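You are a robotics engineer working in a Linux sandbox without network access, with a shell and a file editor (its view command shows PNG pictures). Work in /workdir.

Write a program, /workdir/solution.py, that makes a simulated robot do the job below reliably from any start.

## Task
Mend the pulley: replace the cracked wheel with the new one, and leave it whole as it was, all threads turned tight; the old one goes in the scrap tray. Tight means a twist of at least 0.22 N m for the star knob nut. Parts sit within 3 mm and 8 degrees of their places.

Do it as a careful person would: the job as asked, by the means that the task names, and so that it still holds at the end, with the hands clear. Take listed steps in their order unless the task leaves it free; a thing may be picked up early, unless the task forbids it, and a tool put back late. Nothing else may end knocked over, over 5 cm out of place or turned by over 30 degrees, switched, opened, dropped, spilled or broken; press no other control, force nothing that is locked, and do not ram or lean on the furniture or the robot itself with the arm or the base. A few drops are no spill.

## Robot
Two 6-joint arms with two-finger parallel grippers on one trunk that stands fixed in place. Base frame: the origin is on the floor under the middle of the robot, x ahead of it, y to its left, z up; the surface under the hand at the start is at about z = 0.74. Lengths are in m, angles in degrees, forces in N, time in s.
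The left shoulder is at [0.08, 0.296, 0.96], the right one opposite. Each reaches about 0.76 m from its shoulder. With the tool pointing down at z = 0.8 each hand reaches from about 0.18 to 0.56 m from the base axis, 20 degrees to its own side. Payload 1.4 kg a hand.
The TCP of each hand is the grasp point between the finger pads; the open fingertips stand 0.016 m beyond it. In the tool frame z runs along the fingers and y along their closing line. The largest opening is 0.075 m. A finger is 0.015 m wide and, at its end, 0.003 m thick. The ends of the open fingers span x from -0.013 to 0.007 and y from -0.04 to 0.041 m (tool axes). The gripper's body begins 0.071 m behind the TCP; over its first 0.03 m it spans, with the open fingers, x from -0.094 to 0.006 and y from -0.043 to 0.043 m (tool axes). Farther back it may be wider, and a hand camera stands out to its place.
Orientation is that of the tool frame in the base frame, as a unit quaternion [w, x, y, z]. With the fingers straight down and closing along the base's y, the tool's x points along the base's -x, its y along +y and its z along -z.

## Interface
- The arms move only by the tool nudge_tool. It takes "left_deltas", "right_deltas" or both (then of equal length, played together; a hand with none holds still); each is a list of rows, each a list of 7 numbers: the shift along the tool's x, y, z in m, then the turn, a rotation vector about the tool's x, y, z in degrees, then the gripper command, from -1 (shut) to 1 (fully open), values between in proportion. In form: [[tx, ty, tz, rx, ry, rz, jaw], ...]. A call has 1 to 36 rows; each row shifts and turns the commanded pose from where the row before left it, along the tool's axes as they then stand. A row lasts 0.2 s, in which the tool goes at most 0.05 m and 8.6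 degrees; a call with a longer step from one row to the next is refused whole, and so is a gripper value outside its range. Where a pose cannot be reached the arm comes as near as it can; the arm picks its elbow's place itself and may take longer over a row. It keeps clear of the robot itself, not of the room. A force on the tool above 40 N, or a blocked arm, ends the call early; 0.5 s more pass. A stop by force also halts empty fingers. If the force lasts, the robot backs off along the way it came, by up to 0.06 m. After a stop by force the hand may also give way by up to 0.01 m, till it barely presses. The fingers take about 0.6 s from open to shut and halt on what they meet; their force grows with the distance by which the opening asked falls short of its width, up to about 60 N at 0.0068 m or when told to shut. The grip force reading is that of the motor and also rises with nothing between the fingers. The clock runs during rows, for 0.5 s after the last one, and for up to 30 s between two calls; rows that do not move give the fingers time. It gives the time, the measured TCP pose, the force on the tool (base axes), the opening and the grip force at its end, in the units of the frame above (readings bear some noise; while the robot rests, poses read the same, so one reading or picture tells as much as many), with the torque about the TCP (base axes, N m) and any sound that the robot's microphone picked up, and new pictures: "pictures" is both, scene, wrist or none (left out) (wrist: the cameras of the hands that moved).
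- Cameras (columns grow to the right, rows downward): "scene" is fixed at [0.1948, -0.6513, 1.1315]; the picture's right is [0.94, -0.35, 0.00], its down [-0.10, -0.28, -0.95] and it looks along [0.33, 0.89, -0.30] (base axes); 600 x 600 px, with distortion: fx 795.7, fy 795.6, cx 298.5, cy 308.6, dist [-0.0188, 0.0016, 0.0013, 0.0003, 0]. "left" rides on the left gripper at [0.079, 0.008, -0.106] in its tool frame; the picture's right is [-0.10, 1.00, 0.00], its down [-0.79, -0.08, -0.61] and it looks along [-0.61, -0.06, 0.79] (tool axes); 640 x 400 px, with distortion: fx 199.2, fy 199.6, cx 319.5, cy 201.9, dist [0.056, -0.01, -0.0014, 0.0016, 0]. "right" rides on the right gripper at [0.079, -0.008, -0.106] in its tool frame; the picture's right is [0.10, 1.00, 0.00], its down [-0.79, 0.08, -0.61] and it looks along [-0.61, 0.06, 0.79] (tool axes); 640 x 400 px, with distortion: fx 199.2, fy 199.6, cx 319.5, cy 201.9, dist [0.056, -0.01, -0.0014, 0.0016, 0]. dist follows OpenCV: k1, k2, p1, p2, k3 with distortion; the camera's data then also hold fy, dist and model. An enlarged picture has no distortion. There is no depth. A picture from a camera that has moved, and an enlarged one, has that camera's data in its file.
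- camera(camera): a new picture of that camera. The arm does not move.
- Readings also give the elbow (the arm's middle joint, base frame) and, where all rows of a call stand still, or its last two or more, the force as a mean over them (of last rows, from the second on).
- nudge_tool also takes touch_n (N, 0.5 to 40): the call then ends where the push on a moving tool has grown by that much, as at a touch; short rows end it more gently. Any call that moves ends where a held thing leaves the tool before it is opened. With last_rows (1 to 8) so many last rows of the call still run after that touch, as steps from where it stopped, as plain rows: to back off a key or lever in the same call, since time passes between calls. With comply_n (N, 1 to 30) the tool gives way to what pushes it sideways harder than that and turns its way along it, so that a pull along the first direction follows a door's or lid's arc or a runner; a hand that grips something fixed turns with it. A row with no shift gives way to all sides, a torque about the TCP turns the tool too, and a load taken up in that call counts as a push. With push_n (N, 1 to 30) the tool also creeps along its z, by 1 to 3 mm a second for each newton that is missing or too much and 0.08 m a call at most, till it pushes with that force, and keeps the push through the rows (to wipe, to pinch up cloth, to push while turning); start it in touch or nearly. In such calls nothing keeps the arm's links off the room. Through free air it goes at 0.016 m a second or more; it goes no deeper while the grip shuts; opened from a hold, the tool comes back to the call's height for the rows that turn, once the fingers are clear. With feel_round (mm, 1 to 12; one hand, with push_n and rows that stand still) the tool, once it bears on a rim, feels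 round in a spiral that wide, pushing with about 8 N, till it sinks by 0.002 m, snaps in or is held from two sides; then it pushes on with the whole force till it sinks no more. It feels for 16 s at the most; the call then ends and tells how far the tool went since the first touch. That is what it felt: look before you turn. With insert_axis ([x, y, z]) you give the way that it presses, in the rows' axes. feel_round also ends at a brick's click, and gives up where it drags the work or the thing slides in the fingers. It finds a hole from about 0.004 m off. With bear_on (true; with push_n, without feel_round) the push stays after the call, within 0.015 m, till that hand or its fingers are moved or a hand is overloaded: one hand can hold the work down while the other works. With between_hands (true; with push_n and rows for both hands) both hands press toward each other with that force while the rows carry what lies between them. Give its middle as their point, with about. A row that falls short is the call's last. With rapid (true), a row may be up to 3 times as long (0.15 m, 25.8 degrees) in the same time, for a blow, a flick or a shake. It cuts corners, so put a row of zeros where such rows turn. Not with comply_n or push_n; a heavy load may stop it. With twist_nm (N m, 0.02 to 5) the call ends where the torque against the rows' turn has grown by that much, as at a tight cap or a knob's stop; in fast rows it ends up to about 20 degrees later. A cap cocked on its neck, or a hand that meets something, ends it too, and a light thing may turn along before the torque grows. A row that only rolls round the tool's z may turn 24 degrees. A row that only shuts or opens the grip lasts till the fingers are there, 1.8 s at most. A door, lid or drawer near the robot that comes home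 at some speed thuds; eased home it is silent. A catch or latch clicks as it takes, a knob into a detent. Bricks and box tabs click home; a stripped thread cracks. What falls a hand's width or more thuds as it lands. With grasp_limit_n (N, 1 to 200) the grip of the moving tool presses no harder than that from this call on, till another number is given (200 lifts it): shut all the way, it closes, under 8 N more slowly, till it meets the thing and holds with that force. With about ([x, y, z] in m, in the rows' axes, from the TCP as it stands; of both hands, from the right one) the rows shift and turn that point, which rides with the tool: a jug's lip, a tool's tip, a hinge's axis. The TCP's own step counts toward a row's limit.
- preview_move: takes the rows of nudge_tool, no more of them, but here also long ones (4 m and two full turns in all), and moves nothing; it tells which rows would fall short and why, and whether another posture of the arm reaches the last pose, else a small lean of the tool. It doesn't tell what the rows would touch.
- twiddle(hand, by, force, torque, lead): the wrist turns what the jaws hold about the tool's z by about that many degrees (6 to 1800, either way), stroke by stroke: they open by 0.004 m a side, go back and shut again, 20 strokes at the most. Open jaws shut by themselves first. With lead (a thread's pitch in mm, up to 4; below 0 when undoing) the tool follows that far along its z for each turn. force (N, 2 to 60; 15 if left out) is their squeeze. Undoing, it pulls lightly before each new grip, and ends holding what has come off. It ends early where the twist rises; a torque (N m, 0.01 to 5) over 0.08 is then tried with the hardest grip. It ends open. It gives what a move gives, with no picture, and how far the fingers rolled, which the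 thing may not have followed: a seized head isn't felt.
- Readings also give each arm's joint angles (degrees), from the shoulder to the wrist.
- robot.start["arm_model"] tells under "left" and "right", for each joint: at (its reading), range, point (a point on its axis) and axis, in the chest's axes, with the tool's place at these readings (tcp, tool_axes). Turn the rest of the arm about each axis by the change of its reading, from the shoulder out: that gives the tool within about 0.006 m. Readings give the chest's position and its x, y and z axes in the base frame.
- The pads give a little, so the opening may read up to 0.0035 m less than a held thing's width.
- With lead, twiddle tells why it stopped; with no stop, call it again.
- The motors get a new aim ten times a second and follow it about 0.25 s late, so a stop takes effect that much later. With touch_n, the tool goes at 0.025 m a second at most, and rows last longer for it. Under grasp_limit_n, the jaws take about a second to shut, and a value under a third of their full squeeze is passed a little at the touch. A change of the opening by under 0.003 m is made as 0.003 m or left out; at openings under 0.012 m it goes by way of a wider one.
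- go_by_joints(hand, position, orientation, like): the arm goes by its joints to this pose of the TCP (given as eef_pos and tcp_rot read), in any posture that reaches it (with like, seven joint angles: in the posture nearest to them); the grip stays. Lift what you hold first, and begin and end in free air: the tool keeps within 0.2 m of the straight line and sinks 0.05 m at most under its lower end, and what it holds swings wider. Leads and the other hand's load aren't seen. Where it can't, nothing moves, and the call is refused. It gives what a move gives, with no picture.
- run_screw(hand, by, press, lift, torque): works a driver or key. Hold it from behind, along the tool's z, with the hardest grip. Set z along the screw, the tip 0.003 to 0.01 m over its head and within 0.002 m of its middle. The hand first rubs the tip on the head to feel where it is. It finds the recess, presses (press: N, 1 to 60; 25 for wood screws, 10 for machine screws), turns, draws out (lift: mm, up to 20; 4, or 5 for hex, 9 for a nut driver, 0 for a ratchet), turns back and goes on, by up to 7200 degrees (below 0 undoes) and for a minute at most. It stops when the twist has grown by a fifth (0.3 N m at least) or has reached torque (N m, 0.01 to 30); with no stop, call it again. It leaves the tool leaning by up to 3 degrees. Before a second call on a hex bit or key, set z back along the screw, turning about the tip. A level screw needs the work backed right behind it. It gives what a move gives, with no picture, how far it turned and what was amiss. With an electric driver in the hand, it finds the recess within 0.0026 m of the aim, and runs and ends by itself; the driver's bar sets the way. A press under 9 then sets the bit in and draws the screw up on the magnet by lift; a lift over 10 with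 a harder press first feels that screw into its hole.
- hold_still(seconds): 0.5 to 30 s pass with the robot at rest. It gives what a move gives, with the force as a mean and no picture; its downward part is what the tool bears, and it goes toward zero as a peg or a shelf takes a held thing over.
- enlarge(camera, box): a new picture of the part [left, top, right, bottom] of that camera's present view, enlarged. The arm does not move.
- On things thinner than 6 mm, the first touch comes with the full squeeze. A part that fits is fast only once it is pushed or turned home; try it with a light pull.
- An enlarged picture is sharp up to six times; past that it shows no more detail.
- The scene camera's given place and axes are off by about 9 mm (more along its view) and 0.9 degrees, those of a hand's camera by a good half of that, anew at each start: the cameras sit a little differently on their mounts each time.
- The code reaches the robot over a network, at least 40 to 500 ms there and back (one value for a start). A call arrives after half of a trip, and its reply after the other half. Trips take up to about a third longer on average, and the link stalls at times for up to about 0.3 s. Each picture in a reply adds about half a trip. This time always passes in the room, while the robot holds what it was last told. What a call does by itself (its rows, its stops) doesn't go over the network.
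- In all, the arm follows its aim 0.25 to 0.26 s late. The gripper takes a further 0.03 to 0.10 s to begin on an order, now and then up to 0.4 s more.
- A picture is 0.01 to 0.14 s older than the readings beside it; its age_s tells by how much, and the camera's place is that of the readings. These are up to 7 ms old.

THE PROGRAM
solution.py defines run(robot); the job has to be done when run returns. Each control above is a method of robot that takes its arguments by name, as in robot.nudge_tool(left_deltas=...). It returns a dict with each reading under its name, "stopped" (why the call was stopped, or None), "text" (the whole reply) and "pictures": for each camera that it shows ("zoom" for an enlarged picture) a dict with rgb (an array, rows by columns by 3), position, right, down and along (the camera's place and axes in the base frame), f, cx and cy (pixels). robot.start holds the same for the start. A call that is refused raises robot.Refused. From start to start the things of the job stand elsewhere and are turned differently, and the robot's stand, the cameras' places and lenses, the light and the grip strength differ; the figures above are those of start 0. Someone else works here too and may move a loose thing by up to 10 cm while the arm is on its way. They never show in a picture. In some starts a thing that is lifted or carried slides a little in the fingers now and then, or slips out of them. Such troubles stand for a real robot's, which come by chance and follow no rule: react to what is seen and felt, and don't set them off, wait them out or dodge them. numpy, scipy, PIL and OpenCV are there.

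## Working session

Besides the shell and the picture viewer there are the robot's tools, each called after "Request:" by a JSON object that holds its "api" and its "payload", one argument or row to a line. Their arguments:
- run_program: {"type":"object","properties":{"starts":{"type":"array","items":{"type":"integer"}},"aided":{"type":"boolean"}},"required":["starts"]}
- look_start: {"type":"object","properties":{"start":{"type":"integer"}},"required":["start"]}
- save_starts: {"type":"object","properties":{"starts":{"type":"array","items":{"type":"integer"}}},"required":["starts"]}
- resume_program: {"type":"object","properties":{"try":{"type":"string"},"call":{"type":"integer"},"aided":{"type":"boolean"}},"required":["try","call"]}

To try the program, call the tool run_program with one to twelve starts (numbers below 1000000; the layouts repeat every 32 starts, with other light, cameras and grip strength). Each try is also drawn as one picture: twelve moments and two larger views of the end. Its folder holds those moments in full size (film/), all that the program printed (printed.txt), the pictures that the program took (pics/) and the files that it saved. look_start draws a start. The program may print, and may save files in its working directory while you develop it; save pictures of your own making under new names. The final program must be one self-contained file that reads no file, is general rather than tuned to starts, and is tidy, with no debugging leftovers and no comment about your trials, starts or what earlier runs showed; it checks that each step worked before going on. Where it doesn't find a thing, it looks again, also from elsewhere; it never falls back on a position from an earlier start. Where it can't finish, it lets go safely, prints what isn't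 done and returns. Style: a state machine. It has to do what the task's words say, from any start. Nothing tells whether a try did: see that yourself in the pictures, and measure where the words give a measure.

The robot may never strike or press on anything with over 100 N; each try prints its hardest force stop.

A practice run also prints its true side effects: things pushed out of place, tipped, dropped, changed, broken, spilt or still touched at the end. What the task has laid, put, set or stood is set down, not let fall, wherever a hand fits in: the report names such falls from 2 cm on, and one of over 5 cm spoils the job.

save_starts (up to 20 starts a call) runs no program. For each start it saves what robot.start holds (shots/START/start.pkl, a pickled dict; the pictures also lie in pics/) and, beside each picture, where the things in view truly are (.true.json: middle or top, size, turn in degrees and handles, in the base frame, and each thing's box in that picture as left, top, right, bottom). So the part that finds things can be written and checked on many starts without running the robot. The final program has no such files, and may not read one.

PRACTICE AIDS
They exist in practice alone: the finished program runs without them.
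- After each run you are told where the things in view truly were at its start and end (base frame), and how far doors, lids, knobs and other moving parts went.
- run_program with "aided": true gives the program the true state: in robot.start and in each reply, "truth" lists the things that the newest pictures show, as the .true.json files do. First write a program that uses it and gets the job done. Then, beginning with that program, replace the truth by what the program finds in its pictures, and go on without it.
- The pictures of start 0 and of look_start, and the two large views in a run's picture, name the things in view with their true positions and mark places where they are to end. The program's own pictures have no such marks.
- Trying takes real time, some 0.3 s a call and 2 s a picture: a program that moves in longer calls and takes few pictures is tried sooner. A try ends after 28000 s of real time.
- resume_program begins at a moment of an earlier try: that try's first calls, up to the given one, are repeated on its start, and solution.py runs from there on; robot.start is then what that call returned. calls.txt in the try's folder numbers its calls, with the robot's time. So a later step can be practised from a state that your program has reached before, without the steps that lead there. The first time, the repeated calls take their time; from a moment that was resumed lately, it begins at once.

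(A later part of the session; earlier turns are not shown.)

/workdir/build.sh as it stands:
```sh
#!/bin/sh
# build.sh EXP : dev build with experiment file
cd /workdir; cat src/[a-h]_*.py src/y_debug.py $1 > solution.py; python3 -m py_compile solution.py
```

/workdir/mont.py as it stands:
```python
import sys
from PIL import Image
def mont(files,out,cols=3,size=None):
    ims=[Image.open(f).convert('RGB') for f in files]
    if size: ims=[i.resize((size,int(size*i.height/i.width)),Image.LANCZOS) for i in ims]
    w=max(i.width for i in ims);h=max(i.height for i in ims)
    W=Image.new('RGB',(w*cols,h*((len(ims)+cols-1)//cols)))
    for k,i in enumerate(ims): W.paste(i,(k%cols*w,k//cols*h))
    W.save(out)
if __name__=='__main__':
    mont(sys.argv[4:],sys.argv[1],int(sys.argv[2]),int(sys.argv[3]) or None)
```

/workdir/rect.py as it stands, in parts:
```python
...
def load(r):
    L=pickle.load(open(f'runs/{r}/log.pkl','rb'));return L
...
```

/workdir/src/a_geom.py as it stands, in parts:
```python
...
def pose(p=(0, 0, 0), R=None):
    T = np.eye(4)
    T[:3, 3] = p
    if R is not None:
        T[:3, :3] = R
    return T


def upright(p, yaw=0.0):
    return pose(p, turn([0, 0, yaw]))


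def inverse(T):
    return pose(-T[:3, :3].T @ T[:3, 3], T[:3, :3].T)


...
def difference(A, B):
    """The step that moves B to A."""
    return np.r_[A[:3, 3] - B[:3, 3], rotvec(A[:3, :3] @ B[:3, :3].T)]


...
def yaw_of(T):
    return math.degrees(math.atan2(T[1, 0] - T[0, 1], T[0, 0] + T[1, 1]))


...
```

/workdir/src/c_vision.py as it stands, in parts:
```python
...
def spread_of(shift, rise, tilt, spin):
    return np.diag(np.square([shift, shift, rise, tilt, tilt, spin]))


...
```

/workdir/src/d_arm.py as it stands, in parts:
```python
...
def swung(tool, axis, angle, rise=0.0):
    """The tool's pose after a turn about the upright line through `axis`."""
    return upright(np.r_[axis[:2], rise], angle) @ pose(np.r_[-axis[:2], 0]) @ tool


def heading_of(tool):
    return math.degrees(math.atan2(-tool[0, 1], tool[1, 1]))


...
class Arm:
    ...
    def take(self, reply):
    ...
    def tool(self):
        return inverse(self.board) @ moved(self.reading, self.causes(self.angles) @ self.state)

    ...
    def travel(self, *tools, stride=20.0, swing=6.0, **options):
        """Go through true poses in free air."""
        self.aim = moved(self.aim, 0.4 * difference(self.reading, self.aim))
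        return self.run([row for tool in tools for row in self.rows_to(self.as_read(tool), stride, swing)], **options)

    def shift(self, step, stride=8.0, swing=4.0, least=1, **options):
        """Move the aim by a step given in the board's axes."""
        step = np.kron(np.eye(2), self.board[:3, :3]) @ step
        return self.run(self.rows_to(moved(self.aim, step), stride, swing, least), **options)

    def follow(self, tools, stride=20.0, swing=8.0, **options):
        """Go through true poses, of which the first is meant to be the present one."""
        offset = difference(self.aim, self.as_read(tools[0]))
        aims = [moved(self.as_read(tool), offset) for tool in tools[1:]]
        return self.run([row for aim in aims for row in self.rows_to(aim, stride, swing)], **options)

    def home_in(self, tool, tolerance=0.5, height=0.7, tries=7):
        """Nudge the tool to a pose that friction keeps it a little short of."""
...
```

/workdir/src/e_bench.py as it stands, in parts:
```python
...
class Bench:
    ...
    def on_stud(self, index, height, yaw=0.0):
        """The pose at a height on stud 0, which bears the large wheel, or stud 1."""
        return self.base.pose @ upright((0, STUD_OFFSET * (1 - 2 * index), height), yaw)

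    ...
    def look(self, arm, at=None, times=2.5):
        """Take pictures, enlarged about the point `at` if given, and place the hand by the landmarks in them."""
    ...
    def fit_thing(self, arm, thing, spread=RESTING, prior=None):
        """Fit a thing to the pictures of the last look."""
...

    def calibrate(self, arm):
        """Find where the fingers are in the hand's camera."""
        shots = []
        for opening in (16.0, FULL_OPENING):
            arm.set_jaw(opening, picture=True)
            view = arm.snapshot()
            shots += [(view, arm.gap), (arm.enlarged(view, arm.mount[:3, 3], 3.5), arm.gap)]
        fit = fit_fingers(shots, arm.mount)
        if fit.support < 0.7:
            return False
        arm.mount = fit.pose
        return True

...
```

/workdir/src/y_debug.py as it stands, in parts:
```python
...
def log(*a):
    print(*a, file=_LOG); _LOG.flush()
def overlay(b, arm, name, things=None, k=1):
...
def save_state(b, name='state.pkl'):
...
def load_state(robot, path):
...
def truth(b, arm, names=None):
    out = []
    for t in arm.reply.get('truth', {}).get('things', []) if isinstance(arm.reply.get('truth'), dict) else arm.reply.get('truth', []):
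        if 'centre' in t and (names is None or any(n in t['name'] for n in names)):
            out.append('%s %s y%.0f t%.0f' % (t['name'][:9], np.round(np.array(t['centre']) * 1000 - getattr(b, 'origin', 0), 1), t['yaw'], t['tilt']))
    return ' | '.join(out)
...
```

```bash
cd /workdir && cut -c1-200 runs/010_start3/log.txt | head -100
```

```text
0 look 0.83 miss [ 1.08  1.39  0.48 -0.39  0.02 -0.05] knob 0.70 [-0.39 36.31 54.61] yaw -130.6 lean 0.9
    gap 34.8 off 2 moved [ 0.14  0.12 -0.82  0.08 -0.08  0.05]
    stroke None gap 34.8 [ 1.17  1.73 -0.24 -0.37 -0.3  -0.48] F [ 2.2 -1.2  1.7] T [ 0.09 -0.15 -0.09] None
     star knob [505. 106. 814.] y-131 t0 | star knob [506.  34. 810.] y-90 t0 | pulley bl [505.  70. 778.] y-90 t0
1 look 0.82 miss [-0.19  1.83 -0.32 -0.11  0.27  0.13] knob 0.81 [-0.03 35.73 54.5 ] yaw -40.4 lean 0.5
    gap 34.8 off -29 moved [ 0.35  0.44  0.92  0.32  0.26 -0.23]
    stroke None gap 34.8 [ 0.61  0.93  0.43 -0.04 -0.02 -0.08] F [-7.9  4.4  0.1] T [-0.02 -0.2  -0.09] None
     star knob [505. 106. 814.] y-40 t0 | star knob [506.  34. 811.] y-90 t0 | pulley bl [505.  70. 778.] y-90 t0
2 look 0.82 miss [ 1.31  1.3   0.28 -0.18  0.24 -0.2 ] knob 0.69 [-0.26 36.1  55.11] yaw 49.2 lean 0.8
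    gap 34.8 off 2 moved [-0.21  0.83  0.12  0.14  0.31  0.01]
    stroke None gap 34.8 [ 0.73  0.58  0.33 -0.44  0.63 -0.59] F [-3.3  2.6  0.3] T [-0.01 -0.15 -0.04] None
     star knob [506. 107. 815.] y49 t1 | star knob [506.  35. 811.] y-90 t1 | pulley bl [506.  71. 778.] y-90 t1
    pull 0.4 [-1.7  0.9 -1. ] None star knob [506. 107. 815.] y49 t1 | star knob [506.  35. 811.] y-90 t1 | pulley bl [506.  71. 778.] y-90 t1
    pull 0.4 [-2.3  1.4 -2. ] None star knob [506. 107. 815.] y49 t1 | star knob [506.  35. 811.] y-90 t1 | pulley bl [506.  71. 778.] y-90 t1
    pull 0.6 [-2.6  0.1 -4.2] None star knob [506. 107. 815.] y49 t1 | star knob [506.  35. 811.] y-90 t1 | pulley bl [505.  71. 778.] y-90 t1
3 look 0.83 miss [ 0.84  1.75 -0.45 -0.38  0.37  0.38] knob 0.82 [-0.03 35.67 55.12] yaw 139.0 lean 0.4
    gap 34.8 off -28 moved [ 0.52 -0.08 -0.98 -0.3   0.24 -0.  ]
    stroke None gap 34.8 [ 2.02  3.35 -1.13 -0.42  0.01 -0.01] F [-3.6  2.   0.2] T [ 0.05 -0.15 -0.09] None
     star knob [505. 107. 815.] y139 t0 | star knob [506.  35. 811.] y-90 t0 | pulley bl [505.  71. 778.] y-90 t0
    pull 0.4 [-0.6 -0.4  0.7] None star knob [505. 107. 815.] y139 t0 | star knob [506.  35. 810.] y-90 t0 | pulley bl [505.  71. 778.] y-90 t0
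    pull 0.4 [-2.7  0.9 -3. ] None star knob [505. 107. 815.] y139 t0 | star knob [506.  35. 810.] y-90 t0 | pulley bl [505.  71. 778.] y-90 t0
    pull 0.7 [-2.8  1.8 -3.7] None star knob [505. 107. 815.] y139 t0 | star knob [506.  35. 810.] y-90 t0 | pulley bl [505.  71. 778.] y-90 t0
4 look 0.82 miss [ 2.81  3.41 -2.4  -0.71  0.1   0.64] knob 0.71 [-0.32 36.05 55.65] yaw -130.8 lean 0.7
    gap 34.8 off 2 moved [ 0.42  0.14  0.04 -0.3   0.24 -0.12]
    stroke None gap 34.8 [ 0.56  0.62  0.13 -0.71  0.44 -0.17] F [-5.5  2.8  0.1] T [-0.09 -0.2  -0.07] None
     star knob [505. 107. 815.] y-131 t0 | star knob [506.  35. 811.] y-90 t0 | pulley bl [505.  71. 778.] y-90 t0
    pull 0.4 [-1.1  1.1 -1. ] None star knob [505. 107. 815.] y-131 t0 | star knob [506.  35. 811.] y-90 t0 | pulley bl [505.  71. 778.] y-90 t0
    pull 0.5 [-2.   2.8 -1.6] None star knob [505. 107. 815.] y-131 t0 | star knob [506.  35. 811.] y-90 t0 | pulley bl [505.  71. 778.] y-90 t0
    pull 0.4 [-2.5  2.1 -1.9] None star knob [505. 106. 815.] y-130 t0 | star knob [506.  34. 811.] y-89 t0 | pulley bl [505.  70. 778.] y-89 t0
5 look 0.80 miss [ 0.68  3.17 -1.48 -0.88  0.42  0.48] knob 0.85 [ 0.03 35.48 55.63] yaw -39.2 lean 0.4
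    gap 34.8 off -30 moved [ 0.49  0.1  -0.45 -0.01  0.13  0.17]
    stroke None gap 34.8 [ 1.8   2.66 -0.18 -1.08  0.23  0.13] F [ 0.3 -1.1  1.3] T [-0.07 -0.02 -0.08] None
     star knob [505. 107. 816.] y-39 t1 | star knob [505.  34. 810.] y-89 t0 | pulley bl [505.  70. 778.] y-89 t0
    pull -0.2 [-5.6  2.5  0.5] None star knob [505. 107. 816.] y-39 t1 | star knob [505.  34. 810.] y-89 t0 | pulley bl [505.  70. 778.] y-89 t0
    pull 1.4 [ 2.  -0.4 -0.5] None star knob [505. 107. 817.] y-39 t1 | star knob [505.  34. 810.] y-89 t0 | pulley bl [505.  70. 778.] y-89 t0
    pull 2.2 [-0.2  1.2 -1.1] None star knob [503. 107. 818.] y-39 t2 | star knob [505.  34. 810.] y-89 t0 | pulley bl [505.  70. 778.] y-89 t0
6 look 0.84 miss [ 0.75  2.69 -0.18 -0.51  0.15  0.3 ] knob 0.72 [-0.51 35.96 56.25] yaw 49.6 lean 0.8
    gap 34.8 off 1 moved [ 0.58  0.05 -0.54 -0.24 -0.08  0.37]
    stroke None gap 34.8 [ 1.   -0.14  4.33 -0.7  -0.88  0.01] F [-2.2  1.6 -0.3] T [-0.05  0.05 -0.08] None
     star knob [505. 106. 821.] y50 t1 | star knob [505.  34. 810.] y-90 t0 | pulley bl [505.  70. 778.] y-90 t0
    pull 1.7 [ 2.5 -0.8 -0.5] None star knob [505. 106. 822.] y49 t1 | star knob [505.  34. 810.] y-90 t0 | pulley bl [505.  70. 778.] y-90 t0
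    pull 1.2 [-0.2  0.6 -1.2] None star knob [504. 106. 822.] y49 t1 | star knob [505.  34. 810.] y-90 t0 | pulley bl [505.  70. 778.] y-90 t0
    pull 2.9 [0.4 0.8 0. ] None star knob [503. 106. 823.] y49 t1 | star knob [505.  34. 810.] y-90 t0 | pulley bl [505.  70. 778.] y-90 t0
7 look 0.81 miss [-0.    2.44 -0.42 -0.02  0.3   0.16] knob 0.80 [-0.07 35.61 56.09] yaw 138.5 lean 1.1
    gap 34.8 off -28 moved [ 0.46  0.5  -1.27  0.17  0.12  0.09]
    stroke stopped in row 12 (left hand): the held thing left the tool; the commanded pose is now the measured one gap 0.0 [23.55 10.53 10.19  1.37 -5.61  1.45] F [ 0.5  0.4 -0.3] T [ 0.07 -0.09  0.  
     star knob [505. 106. 815.] y45 t0 | star knob [506.  34. 810.] y-89 t0 | pulley bl [505.  70. 778.] y-90 t0
    pull -0.2 [ 1.1  0.2 -0.9] None star knob [505. 106. 815.] y45 t0 | star knob [506.  34. 810.] y-89 t0 | pulley bl [505.  70. 778.] y-90 t0
    pull 1.1 [ 0.9  1.2 -1.5] None star knob [505. 106. 815.] y45 t0 | star knob [506.  34. 810.] y-89 t0 | pulley bl [505.  70. 778.] y-90 t0
    pull 1.9 [ 0.6  0.1 -0.4] None star knob [505. 106. 815.] y45 t0 | star knob [506.  34. 810.] y-89 t0 | pulley bl [505.  70. 778.] y-90 t0
8 look 0.85 miss [ 4.88  4.13  1.78  0.35 -0.51  0.06] knob 0.68 [-0.1  35.88 55.77] yaw -131.9 lean 0.5
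    gap 34.8 off 3 moved [ 0.45  0.31 -1.66 -0.18  0.14 -0.1 ]
    stroke None gap 34.8 [ 0.66  0.4  -1.22  0.05 -0.23 -0.19] F [-7.   4.5  0. ] T [-0.01 -0.19 -0.09] None
     star knob [505. 106. 816.] y48 t0 | star knob [506.  34. 811.] y-89 t0 | pulley bl [505.  70. 778.] y-90 t0
    pull 1.2 [-2.6  0.7 -4.3] None star knob [505. 106. 816.] y49 t0 | star knob [506.  34. 811.] y-89 t0 | pulley bl [505.  70. 778.] y-90 t0
    pull 0.9 [-0.7  0.7 -2.3] None star knob [505. 106. 816.] y49 t0 | star knob [506.  34. 811.] y-89 t0 | pulley bl [505.  70. 778.] y-90 t0
    pull 0.8 [-3.2  1.7 -3.1] None star knob [505. 106. 816.] y49 t0 | star knob [506.  34. 811.] y-89 t0 | pulley bl [505.  70. 778.] y-90 t0
9 look 0.84 miss [-0.36  0.77 -1.13 -0.14  0.29 -0.22] knob 0.84 [ 0.15 35.61 55.77] yaw -43.3 lean 0.4
    gap 34.6 off -26 moved [ 0.71  0.57  0.93 -0.08 -0.03 -0.01]
    stroke None gap 34.6 [ 0.72  1.02  0.83 -0.49 -0.11  0.08] F [-6.5  3.8 -0.7] T [-0.1  0.  -0.1] None
     star knob [505. 106. 816.] y138 t0 | star knob [505.  34. 810.] y-89 t0 | pulley bl [505.  70. 778.] y-90 t0
    pull 1.0 [-1.4  0.1 -0.8] None star knob [505. 106. 816.] y138 t0 | star knob [505.  34. 810.] y-89 t0 | pulley bl [505.  70. 778.] y-90 t0
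    pull 2.1 [-1.   1.  -1.3] None star knob [505. 106. 817.] y138 t0 | star knob [505.  34. 810.] y-89 t0 | pulley bl [505.  70. 778.] y-90 t0
    pull 2.6 [-0.6  0.4 -0.4] None star knob [503. 107. 818.] y138 t1 | star knob [505.  34. 810.] y-89 t0 | pulley bl [505.  70. 778.] y-90 t0
10 look 0.84 miss [ 0.84  1.43  1.75 -0.58  0.18 -0.  ] knob 0.71 [-0.12 35.53 56.01] yaw 46.9 lean 0.5
    gap 34.8 off 4 moved [ 0.01  0.08  0.82 -0.16  0.22  0.11]
    stroke None gap 34.8 [ 1.05  3.56  0.59 -0.44  0.37  0.46] F [-4.6  3.  -0.2] T [-0.07 -0.02 -0.08] None
     star knob [505. 109. 817.] y-133 t1 | star knob [505.  34. 810.] y-90 t0 | pulley bl [505.  70. 778.] y-90 t0
    pull 1.4 [-0.7  0.3 -0.6] None star knob [505. 108. 818.] y-133 t1 | star knob [505.  34. 810.] y-90 t0 | pulley bl [505.  70. 778.] y-90 t0
    pull 3.8 [-1.4  0.2 -0.4] None star knob [505. 108. 820.] y-133 t1 | star knob [505.  34. 810.] y-90 t0 | pulley bl [505.  70. 778.] y-90 t0
    pull 5.0 [-0.9  1.  -0.3] None star knob [505. 108. 821.] y-133 t1 | star knob [505.  34. 810.] y-90 t0 | pulley bl [505.  70. 778.] y-90 t0
free
```

```bash
cd /workdir && ls runs/010_start3/*.png
```

```text
runs/010_start3/film.png
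runs/010_start3/o001_free.png
```

```bash
cd /workdir && grep -n "left the tool" -B6 -A3 runs/010_start3/calls.txt | cut -c1-250; ls runs/010_start3/pics | grep png | tr '\n' ' '; grep "left the tool" runs/010_start3/log.txt
```

```text
192_left.png 194_zoom.png 197_left.png 199_left.png 200_zoom.png 204_left.png 206_left.png 207_zoom.png 211_left.png 212_left.png 213_left.png 214_left.png 217_left.png 219_zoom.png 222_left.png 223_left.png 224_left.png 225_left.png 231_left.png 232_zoom.png 235_left.png 236_left.png 237_left.png 238_left.png 243_left.png 244_zoom.png 247_left.png 248_left.png 249_left.png 251_left.png 255_left.png 256_zoom.png 262_left.png 264_left.png 265_left.png 266_left.png 271_left.png 272_zoom.png 279_left.png 280_left.png 281_left.png 282_left.png 288_left.png 290_zoom.png 295_left.png 296_left.png 297_left.png 298_left.png 301_left.png 302_zoom.png 305_left.png 306_left.png 307_left.png 308_left.png 312_left.png 313_zoom.png 318_left.png 319_left.png 320_left.png 321_left.png 322_zoom.png     stroke stopped in row 12 (left hand): the held thing left the tool; the commanded pose is now the measured one gap 0.0 [23.55 10.53 10.19  1.37 -5.61  1.45] F [ 0.5  0.4 -0.3] T [ 0.07 -0.09  0.  ] None
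```

View /workdir/runs/010_start3/o001_free.png

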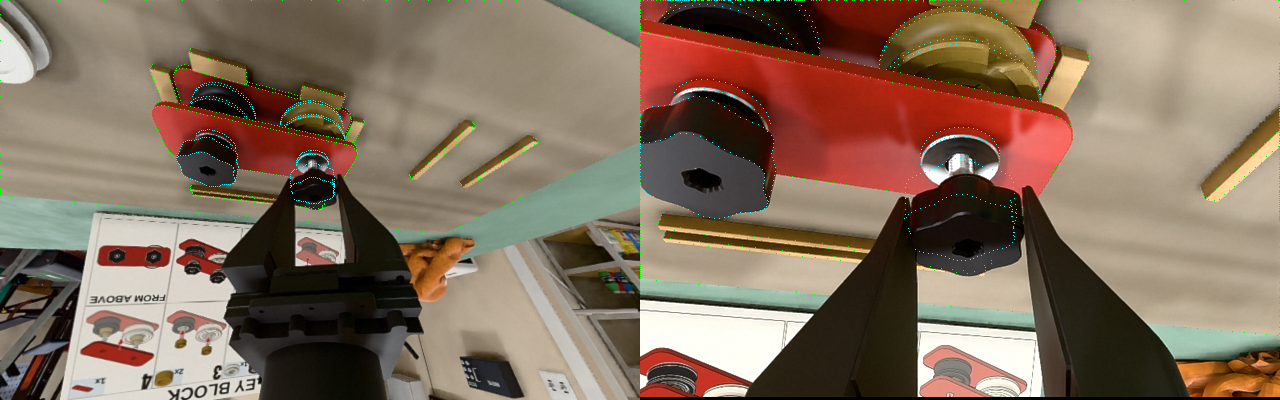

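```bash
cd /workdir && python3 mont.py /tmp/m.png 2 640 runs/010_start3/pics/{272_zoom,279_left,290_zoom,288_left}.png; sed -n 272,284p runs/010_start3/calls.txt
```

```text
272 440.3 s nudge_tool
273 443.6 s nudge_tool
274 445.2 s nudge_tool
275 446.9 s nudge_tool
276 448.5 s nudge_tool
277 449.0 s enlarge
```

View /tmp/m.png

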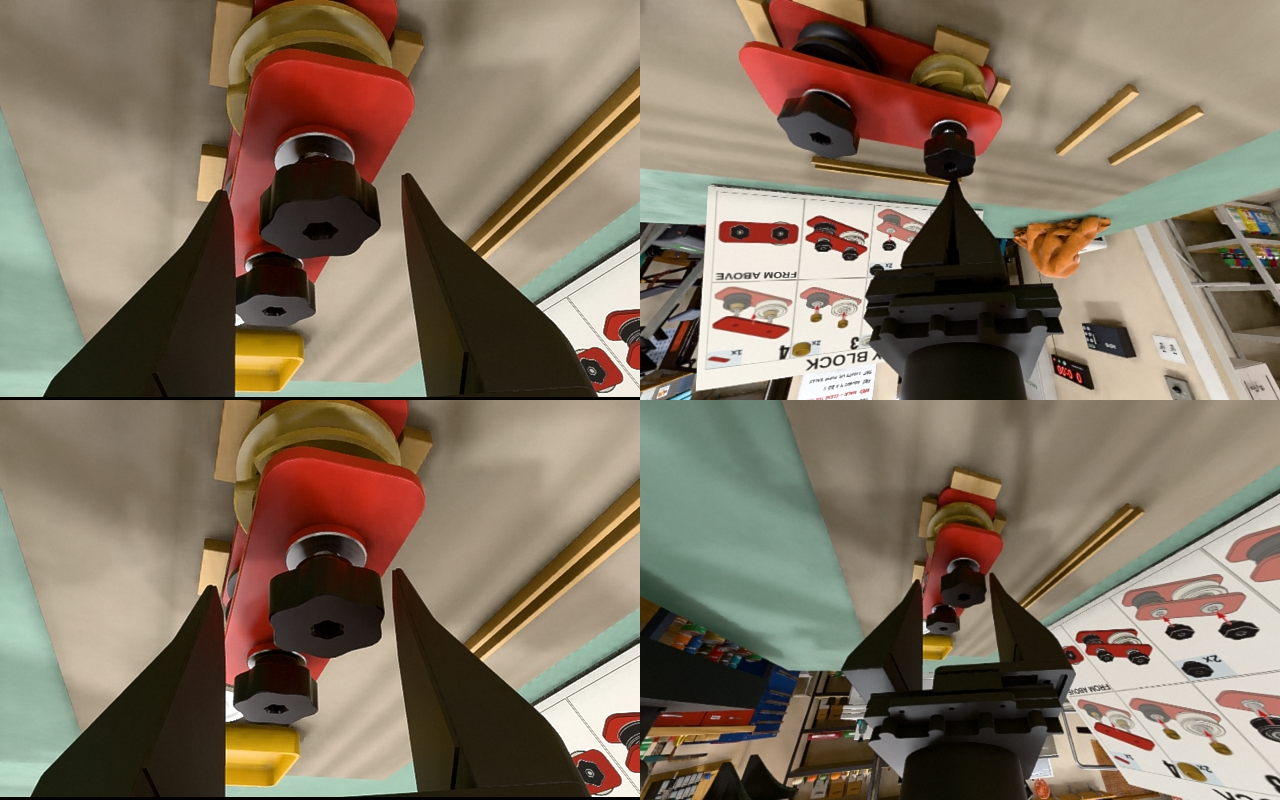

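```bash
cd /workdir && sed -n 222,238p runs/010_start3/calls.txt; cat > exp.py <<'EOF'
def run(robot):
    b=load_state(robot,'/workdir/runs/010_start3/state.pkl');L=b.left
    L.take(robot.start); L.aim=L.reading.copy(); L.jaw=0
    log(L.gap, L.tool[:3,3], heading_of(L.tool), truth(b,L,['knob']))
    g=L.tool; axis=np.array([0,35.7,56])
    path=[swung(g,axis,a,a/360*1.25) for a in np.linspace(0,90,13)]
    for i in range(12):
        st=L.follow(path[i:i+2],picture=True); log(i,st,'gap %.1f'%L.gap,L.reply['left_grip_force'],difference(L.tool,path[i+1]),'F',L.force,'T',L.torque,L.reply.get('sound'),truth(b,L,['knob']))
        if st: break
EOF
./build.sh exp.py
```

```text
222 354.7 s nudge_tool
223 356.4 s nudge_tool
224 358.1 s nudge_tool
225 359.7 s nudge_tool
226 361.3 s nudge_tool
227 362.4 s nudge_tool
228 363.5 s nudge_tool
229 364.9 s nudge_tool
230 368.2 s nudge_tool
231 368.7 s enlarge
232 370.1 s nudge_tool
233 371.2 s nudge_tool
234 372.3 s nudge_tool
235 373.4 s nudge_tool
236 375.7 s nudge_tool
237 379.4 s nudge_tool
238 381.1 s nudge_tool
```

Request:
{"api": "resume_program", "payload": {
  "try": "010_start3",
  "call": 233,
  "aided": true
}}

```text
start 3: the program ran to its end; ended at 387 s after 12 calls; force stops 0; side effects: pb knob is still touched; picture: runs/011_start3/film.png
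truly, at the start (base frame, m): small black wheel middle [0.505, 0.034, 0.768], turned -90.0 degrees; new wheel middle [0.485, -0.095, 0.759], turned -90.0 degrees; pulley block cover middle [0.505, 0.07, 0.793], turned -90.0 degrees; thick washer middle [0.505, 0.106, 0.798], turned -90.0 degrees; thick washer middle [0.505, 0.034, 0.798], turned -90.0 degrees; star knob nut middle [0.505, 0.106, 0.81], turned -90.0 degrees; star knob nut middle [0.505, 0.034, 0.81], turned -90.0 degrees; cracked wheel middle [0.505, 0.106, 0.768], turned -90.0 degrees; scrap top [0.515, -0.22, 0.753], turned -90.0 degrees; pulley block base middle [0.505, 0.07, 0.778], turned -90.0 degrees; scrap tray middle [0.515, -0.22, 0.761], turned -90.0 degrees; pulley project board middle [0.55, 0.07, 0.749], turned -90.0 degrees
truly, at the end (base frame, m): small black wheel middle [0.505, 0.035, 0.768], turned -89.0 degrees; new wheel middle [0.485, -0.095, 0.759], turned -90.0 degrees; pulley block cover middle [0.505, 0.07, 0.793], turned -89.0 degrees; thick washer middle [0.504, 0.106, 0.798], turned -88.0 degrees; thick washer middle [0.505, 0.034, 0.798], turned -89.0 degrees; star knob nut middle [0.501, 0.106, 0.818], turned 87.0 degrees; star knob nut middle [0.505, 0.034, 0.81], turned -89.0 degrees; cracked wheel middle [0.504, 0.107, 0.768], turned -89.0 degrees; scrap top [0.515, -0.22, 0.753], turned -90.0 degrees; pulley block base middle [0.505, 0.07, 0.778], turned -89.0 degrees; pulley project board middle [0.55, 0.07, 0.749], turned -90.0 degrees; scrap tray middle [0.515, -0.22, 0.761], turned -90.0 degrees; pulley block leaflet middle [0.846, 0.038, 0.873], turned -90.0 degrees
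```

Request:
{"api": "resume_program", "payload": {
  "try": "010_start3",
  "call": 236,
  "aided": true
}}

```text
start 3: the program ran to its end; ended at 391 s after 12 calls; force stops 0; side effects: pb knob is still touched; picture: runs/012_start3/film.png
truly, at the start (base frame, m): small black wheel middle [0.505, 0.034, 0.768], turned -90.0 degrees; new wheel middle [0.485, -0.095, 0.759], turned -90.0 degrees; pulley block cover middle [0.505, 0.07, 0.793], turned -90.0 degrees; thick washer middle [0.505, 0.106, 0.798], turned -90.0 degrees; thick washer middle [0.505, 0.034, 0.798], turned -90.0 degrees; star knob nut middle [0.505, 0.106, 0.81], turned -90.0 degrees; star knob nut middle [0.505, 0.034, 0.81], turned -90.0 degrees; cracked wheel middle [0.505, 0.106, 0.768], turned -90.0 degrees; scrap top [0.515, -0.22, 0.753], turned -90.0 degrees; pulley block base middle [0.505, 0.07, 0.778], turned -90.0 degrees; scrap tray middle [0.515, -0.22, 0.761], turned -90.0 degrees; pulley project board middle [0.55, 0.07, 0.749], turned -90.0 degrees
truly, at the end (base frame, m): small black wheel middle [0.505, 0.035, 0.768], turned -89.0 degrees; new wheel middle [0.485, -0.095, 0.759], turned -90.0 degrees; pulley block cover middle [0.505, 0.07, 0.793], turned -89.0 degrees; thick washer middle [0.504, 0.106, 0.798], turned -88.0 degrees; thick washer middle [0.505, 0.034, 0.798], turned -89.0 degrees; star knob nut middle [0.496, 0.1, 0.817], turned 76.0 degrees; star knob nut middle [0.505, 0.034, 0.81], turned -89.0 degrees; cracked wheel middle [0.504, 0.107, 0.768], turned -89.0 degrees; scrap top [0.515, -0.22, 0.753], turned -90.0 degrees; pulley block base middle [0.505, 0.07, 0.778], turned -89.0 degrees; pulley project board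 middle [0.55, 0.07, 0.749], turned -90.0 degrees; scrap tray middle [0.515, -0.22, 0.761], turned -90.0 degrees; pulley block leaflet middle [0.846, 0.038, 0.873], turned -90.0 degrees
```

```bash
cd /workdir && cut -c1-220 runs/011_start3/log.txt; cut -c1-220 runs/012_start3/log.txt
```

```text
53.8 [-1.62 40.38 77.07] -69.21627766165213 star knob [505. 106. 815.] y49 t0 | star knob [505.  34. 810.] y-90 t0
0 None gap 34.6 52.1 [-0.23  1.23 -4.1  -0.35  0.61 -0.04] F [ 4.5 -0.9 -0.1] T [ 0.07  0.2  -0.06] None star knob [504. 106. 815.] y49 t0 | star knob [504.  34. 810.] y-90 t0
1 None gap 34.3 49.5 [ 0.29  0.66 -3.92 -0.23  0.44 -1.49] F [ 3.  -1.4 -0.7] T [-0.01  0.02 -0.33] None star knob [505. 106. 815.] y52 t0 | star knob [505.  34. 810.] y-90 t0
2 None gap 34.3 50.3 [ 0.13  1.36 -3.59  0.25 -0.16 -4.38] F [ 6.6 -0.4  0.7] T [-0.12  0.32 -0.93] None star knob [505. 107. 815.] y52 t0 | star knob [505.  35. 810.] y-89 t0
3 None gap 34.6 52.1 [ 1.7   1.75 -4.73  0.34 -0.36 -4.53] F [-4.9  3.5  0.2] T [-0.03  0.13 -0.77] None star knob [505. 107. 815.] y52 t0 | star knob [505.  35. 810.] y-89 t0
4 None gap 34.8 51.1 [ 3.57 -1.29 -3.81 -0.01 -0.83 -3.23] F [ 6.8 -0.7  0.6] T [-0.06  0.17 -0.6 ] None star knob [505. 106. 815.] y52 t0 | star knob [505.  35. 810.] y-89 t0
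5 None gap 34.3 50.7 [ 2.68 -0.01 -4.46 -0.35 -0.26 -1.48] F [-1.1  1.4  0.2] T [-0.07  0.03 -0.29] None star knob [505. 106. 815.] y52 t0 | star knob [505.  34. 810.] y-89 t0
6 None gap 34.1 49.6 [ 3.71  1.   -4.23  0.21 -0.58 -4.16] F [ 6.7 -0.3  0.1] T [-0.06  0.11 -0.92] None star knob [504. 106. 815.] y52 t0 | star knob [505.  34. 810.] y-89 t0
7 None gap 34.6 52.1 [ 2.49  0.22 -4.69  0.54 -0.59 -4.6 ] F [-1.5  2.3 -0.5] T [ 0.01 -0.03 -0.88] None star knob [504. 106. 815.] y52 t0 | star knob [505.  34. 810.] y-89 t0
8 None gap 34.6 52.2 [-0.85  0.91 -2.09 -0.41  0.34  0.05] F [-5.8  3.3 -0.1] T [-0.09 -0.08 -0.04] None star knob [501. 107. 819.] y65 t1 | star knob [505.  34. 810.] y-89 t0
9 None gap 34.6 52.3 [-0.06  1.81 -1.75 -0.4   0.29  0.21] F [0.1 1.  0.6] T [ 0.   -0.02 -0.09] None star knob [501. 107. 819.] y72 t1 | star knob [505.  34. 810.] y-89 t0
10 None gap 34.6 51.9 [-0.21  1.18 -2.03 -0.65  0.21 -0.09] F [ 2.1 -0.1  0.8] T [-0.01  0.03 -0.04] None star knob [501. 106. 818.] y80 t1 | star knob [505.  34. 810.] y-89 t0
11 None gap 34.6 51.6 [-0.61  0.81 -2.62 -0.49  0.08 -0.04] F [-2.9  2.5 -0.6] T [-0.06 -0.03 -0.09] None star knob [501. 106. 818.] y87 t1 | star knob [505.  34. 810.] y-89 t0
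34.8 [-3.18 38.6  74.46] -69.34151890969082 star knob [504. 106. 816.] y49 t0 | star knob [504.  34. 811.] y-90 t0
0 None gap 34.8 51.5 [ 1.41  1.73  0.11 -0.08 -0.38 -1.47] F [5.3 0.  1.6] T [-0.05  0.21 -0.43] None star knob [505. 106. 815.] y52 t0 | star knob [505.  34. 810.] y-89 t0
1 None gap 34.3 48.1 [ 2.26  0.3  -0.49 -0.51 -0.48 -1.48] F [-3.6  2.4  0.6] T [-0.01  0.02 -0.32] None star knob [505. 106. 815.] y52 t0 | star knob [505.  34. 810.] y-89 t0
2 None gap 34.1 48.1 [ 2.91  0.55 -0.   -0.01 -1.18 -4.09] F [4.8 0.5 0.5] T [-0.05  0.17 -0.86] None star knob [505. 107. 815.] y52 t0 | star knob [505.  35. 810.] y-89 t0
3 None gap 34.6 51.5 [ 4.19  1.9  -0.01  0.13 -1.3  -4.63] F [ 6.9 -2.5  0.6] T [ 0.11  0.14 -0.84] None star knob [505. 106. 815.] y52 t0 | star knob [505.  34. 810.] y-89 t0
4 None gap 34.8 52.6 [ 4.61 -0.12  0.47 -0.26 -1.12 -3.02] F [ 8.1 -1.2  0.3] T [-0.06  0.1  -0.59] None star knob [505. 106. 815.] y52 t0 | star knob [505.  34. 810.] y-89 t0
5 None gap 34.1 47.8 [ 5.33  0.09  0.25 -0.6  -1.39 -1.24] F [ 8.4 -1.3  1. ] T [-0.02  0.16 -0.26] None star knob [505. 106. 815.] y52 t0 | star knob [505.  34. 810.] y-89 t0
6 None gap 34.1 47.3 [ 4.45  1.06 -0.26  0.02 -1.13 -3.94] F [2.9 0.2 1.4] T [-0.21  0.08 -0.83] None star knob [505. 106. 815.] y52 t0 | star knob [505.  34. 810.] y-89 t0
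7 None gap 34.6 50.3 [ 6.06  1.17 -0.51  0.32 -1.64 -4.74] F [ 1.2  2.1 -0.2] T [-0.1   0.14 -0.86] None star knob [505. 106. 815.] y52 t0 | star knob [505.  34. 810.] y-89 t0
8 None gap 34.3 48.5 [ 8.77  1.59  0.6  -0.02 -1.95 -1.5 ] F [ 6.3 -0.9  0.1] T [-0.08  0.05 -0.33] None star knob [504. 106. 816.] y52 t0 | star knob [505.  34. 810.] y-89 t0
9 None gap 34.1 48.2 [ 1.35  0.62  0.38 -0.28 -0.51 -0.13] F [-4.   2.1  1.4] T [-0.02 -0.05 -0.05] None star knob [496. 103. 817.] y61 t1 | star knob [505.  34. 810.] y-89 t0
10 None gap 34.1 47.8 [ 0.04  0.29  0.44 -0.62 -0.13  0.13] F [-5.8  3.6  0.6] T [-0.04 -0.08 -0.05] None star knob [496. 101. 817.] y69 t2 | star knob [505.  34. 810.] y-89 t0
11 None gap 34.1 47.6 [ 0.5   1.07  0.26 -0.57 -0.15  0.27] F [-6.7  3.4 -0.4] T [-0.03 -0.03 -0.07] None star knob [496. 100. 817.] y76 t2 | star knob [505.  34. 810.] y-89 t0
```

```bash
cd /workdir && python3 - <<'EOF'
s=open('src/e_bench.py').read()
s=s.replace('''    def calibrate(self''','''    def fit_load(self, arm, spread):
        """Fit the held thing to the pictures of the last look, and note how it sits in the hand."""
        fit = self.fit_thing(arm, arm.load, spread)
        if fit.support > 0.5:
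            arm.load.pose, arm.load.grip = fit.pose, inverse(arm.tool) @ fit.pose
        return fit

    def calibrate(self''')
open('src/e_bench.py','w').write(s)
EOF
cat > exp.py <<'EOF'
def run(robot):
    b=load_state(robot,'/workdir/runs/010_start3/state.pkl');L=b.left
    k=b.knobs[0]
    k.pose=upright((0,37,61.5),-43)
    L.load=k; k.grip=inverse(L.tool)@k.pose
    def see(tag):
        f=b.look(L,k.pose[:3,3]+(0,0,8),3); fk=b.fit_load(L,spread_of(1.5,1.5,1.5,5))
        log(tag,'%.2f %.2f'%(f.support,fk.support),k.pose[:3,3],'up',k.pose[:2,2]*57.3,'yaw %.0f'%yaw_of(k.pose),'F',L.force,'Tz',L.torque[2],truth(b,L,['knob'])[:45],L.reply.get('sound'))
    see('start')
    for trial,off in enumerate([(0,0),(1.5,0),(0,-3),(0,0)]):
        L.shift([0,0,6,0,0,0],picture=True); see('up')
        stud=b.on_stud(0,56)[:3,3]
        for i in range(2):
            h=heading_of(L.tool)
            goal=upright(stud+(*off,4),yaw_of(k.pose)+21-h)@inverse(k.grip)
            if i==0 and abs(21-h)>5: L.travel(goal)
            L.home_in(goal,0.4,1.5); see('hover')
        for i in range(4):
            L.shift([0,0,-2.5,0,0,0],picture=True); see('  down')
        g=L.tool; axis=k.pose[:3,3]
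        for i in range(6):
            st=L.follow([swung(g,axis,-a) for a in np.linspace(15*i,15*i+15,3)],picture=True,twist_nm=0.3); see('  cw %d %s'%(15*i+15,st))
            if st: break
        overlay(b,L,'t%d'%trial)
        for i in range(3):
            L.shift([0,0,5,0,0,0],picture=True); see('  pull')
            if k.pose[2,3]>58: break
        if k.pose[2,3]<58:
            L.shift([0,0,-7,0,0,0]); g=L.tool
            for i in range(7):
                st=L.follow([swung(g,axis,a) for a in np.linspace(15*i,15*i+15,3)],picture=True,twist_nm=0.3); see('  ccw %d %s'%(15*i+15,st))
                if st: break
            for i in range(3):
                L.shift([0,0,4,0,0,0],picture=True); see('  pull')
                if k.pose[2,3]>58: break
        if k.pose[2,3]<58: break
    save_state(b)
EOF
./build.sh exp.py
```

```text
(no output)
```

Request:
{"api": "resume_program", "payload": {
  "try": "010_start3",
  "call": 277,
  "aided": true
}}

```text
start 3: the program ran to its end; ended at 649 s after 197 calls; force stops 0; side effects: pb knob is still touched; picture: runs/013_start3/film.png
truly, at the start (base frame, m): small black wheel middle [0.505, 0.034, 0.768], turned -90.0 degrees; new wheel middle [0.485, -0.095, 0.759], turned -90.0 degrees; pulley block cover middle [0.505, 0.07, 0.793], turned -90.0 degrees; thick washer middle [0.505, 0.106, 0.798], turned -90.0 degrees; thick washer middle [0.505, 0.034, 0.798], turned -90.0 degrees; star knob nut middle [0.505, 0.106, 0.81], turned -90.0 degrees; star knob nut middle [0.505, 0.034, 0.81], turned -90.0 degrees; cracked wheel middle [0.505, 0.106, 0.768], turned -90.0 degrees; scrap top [0.515, -0.22, 0.753], turned -90.0 degrees; pulley block base middle [0.505, 0.07,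 0.778], turned -90.0 degrees; scrap tray middle [0.515, -0.22, 0.761], turned -90.0 degrees; pulley project board middle [0.55, 0.07, 0.749], turned -90.0 degrees
truly, at the end (base frame, m): small black wheel middle [0.506, 0.035, 0.768], turned -88.0 degrees; new wheel middle [0.485, -0.095, 0.759], turned -90.0 degrees; pulley block cover middle [0.506, 0.07, 0.793], turned -90.0 degrees; thick washer middle [0.506, 0.107, 0.798], turned -87.0 degrees; thick washer middle [0.506, 0.034, 0.798], turned -90.0 degrees; star knob nut middle [0.507, 0.105, 0.821], turned 124.0 degrees; star knob nut middle [0.506, 0.034, 0.81], turned -90.0 degrees; cracked wheel middle [0.505, 0.106, 0.768], turned -88.0 degrees; scrap top [0.515, -0.22, 0.753], turned -90.0 degrees; pulley block base middle [0.505, 0.07, 0.778], turned -90.0 degrees; pulley project board middle [0.55, 0.07, 0.749], turned -90.0 degrees; scrap tray middle [0.515, -0.22, 0.761], turned -90.0 degrees; pulley block leaflet middle [0.846, 0.038, 0.873], turned -90.0 degrees
```

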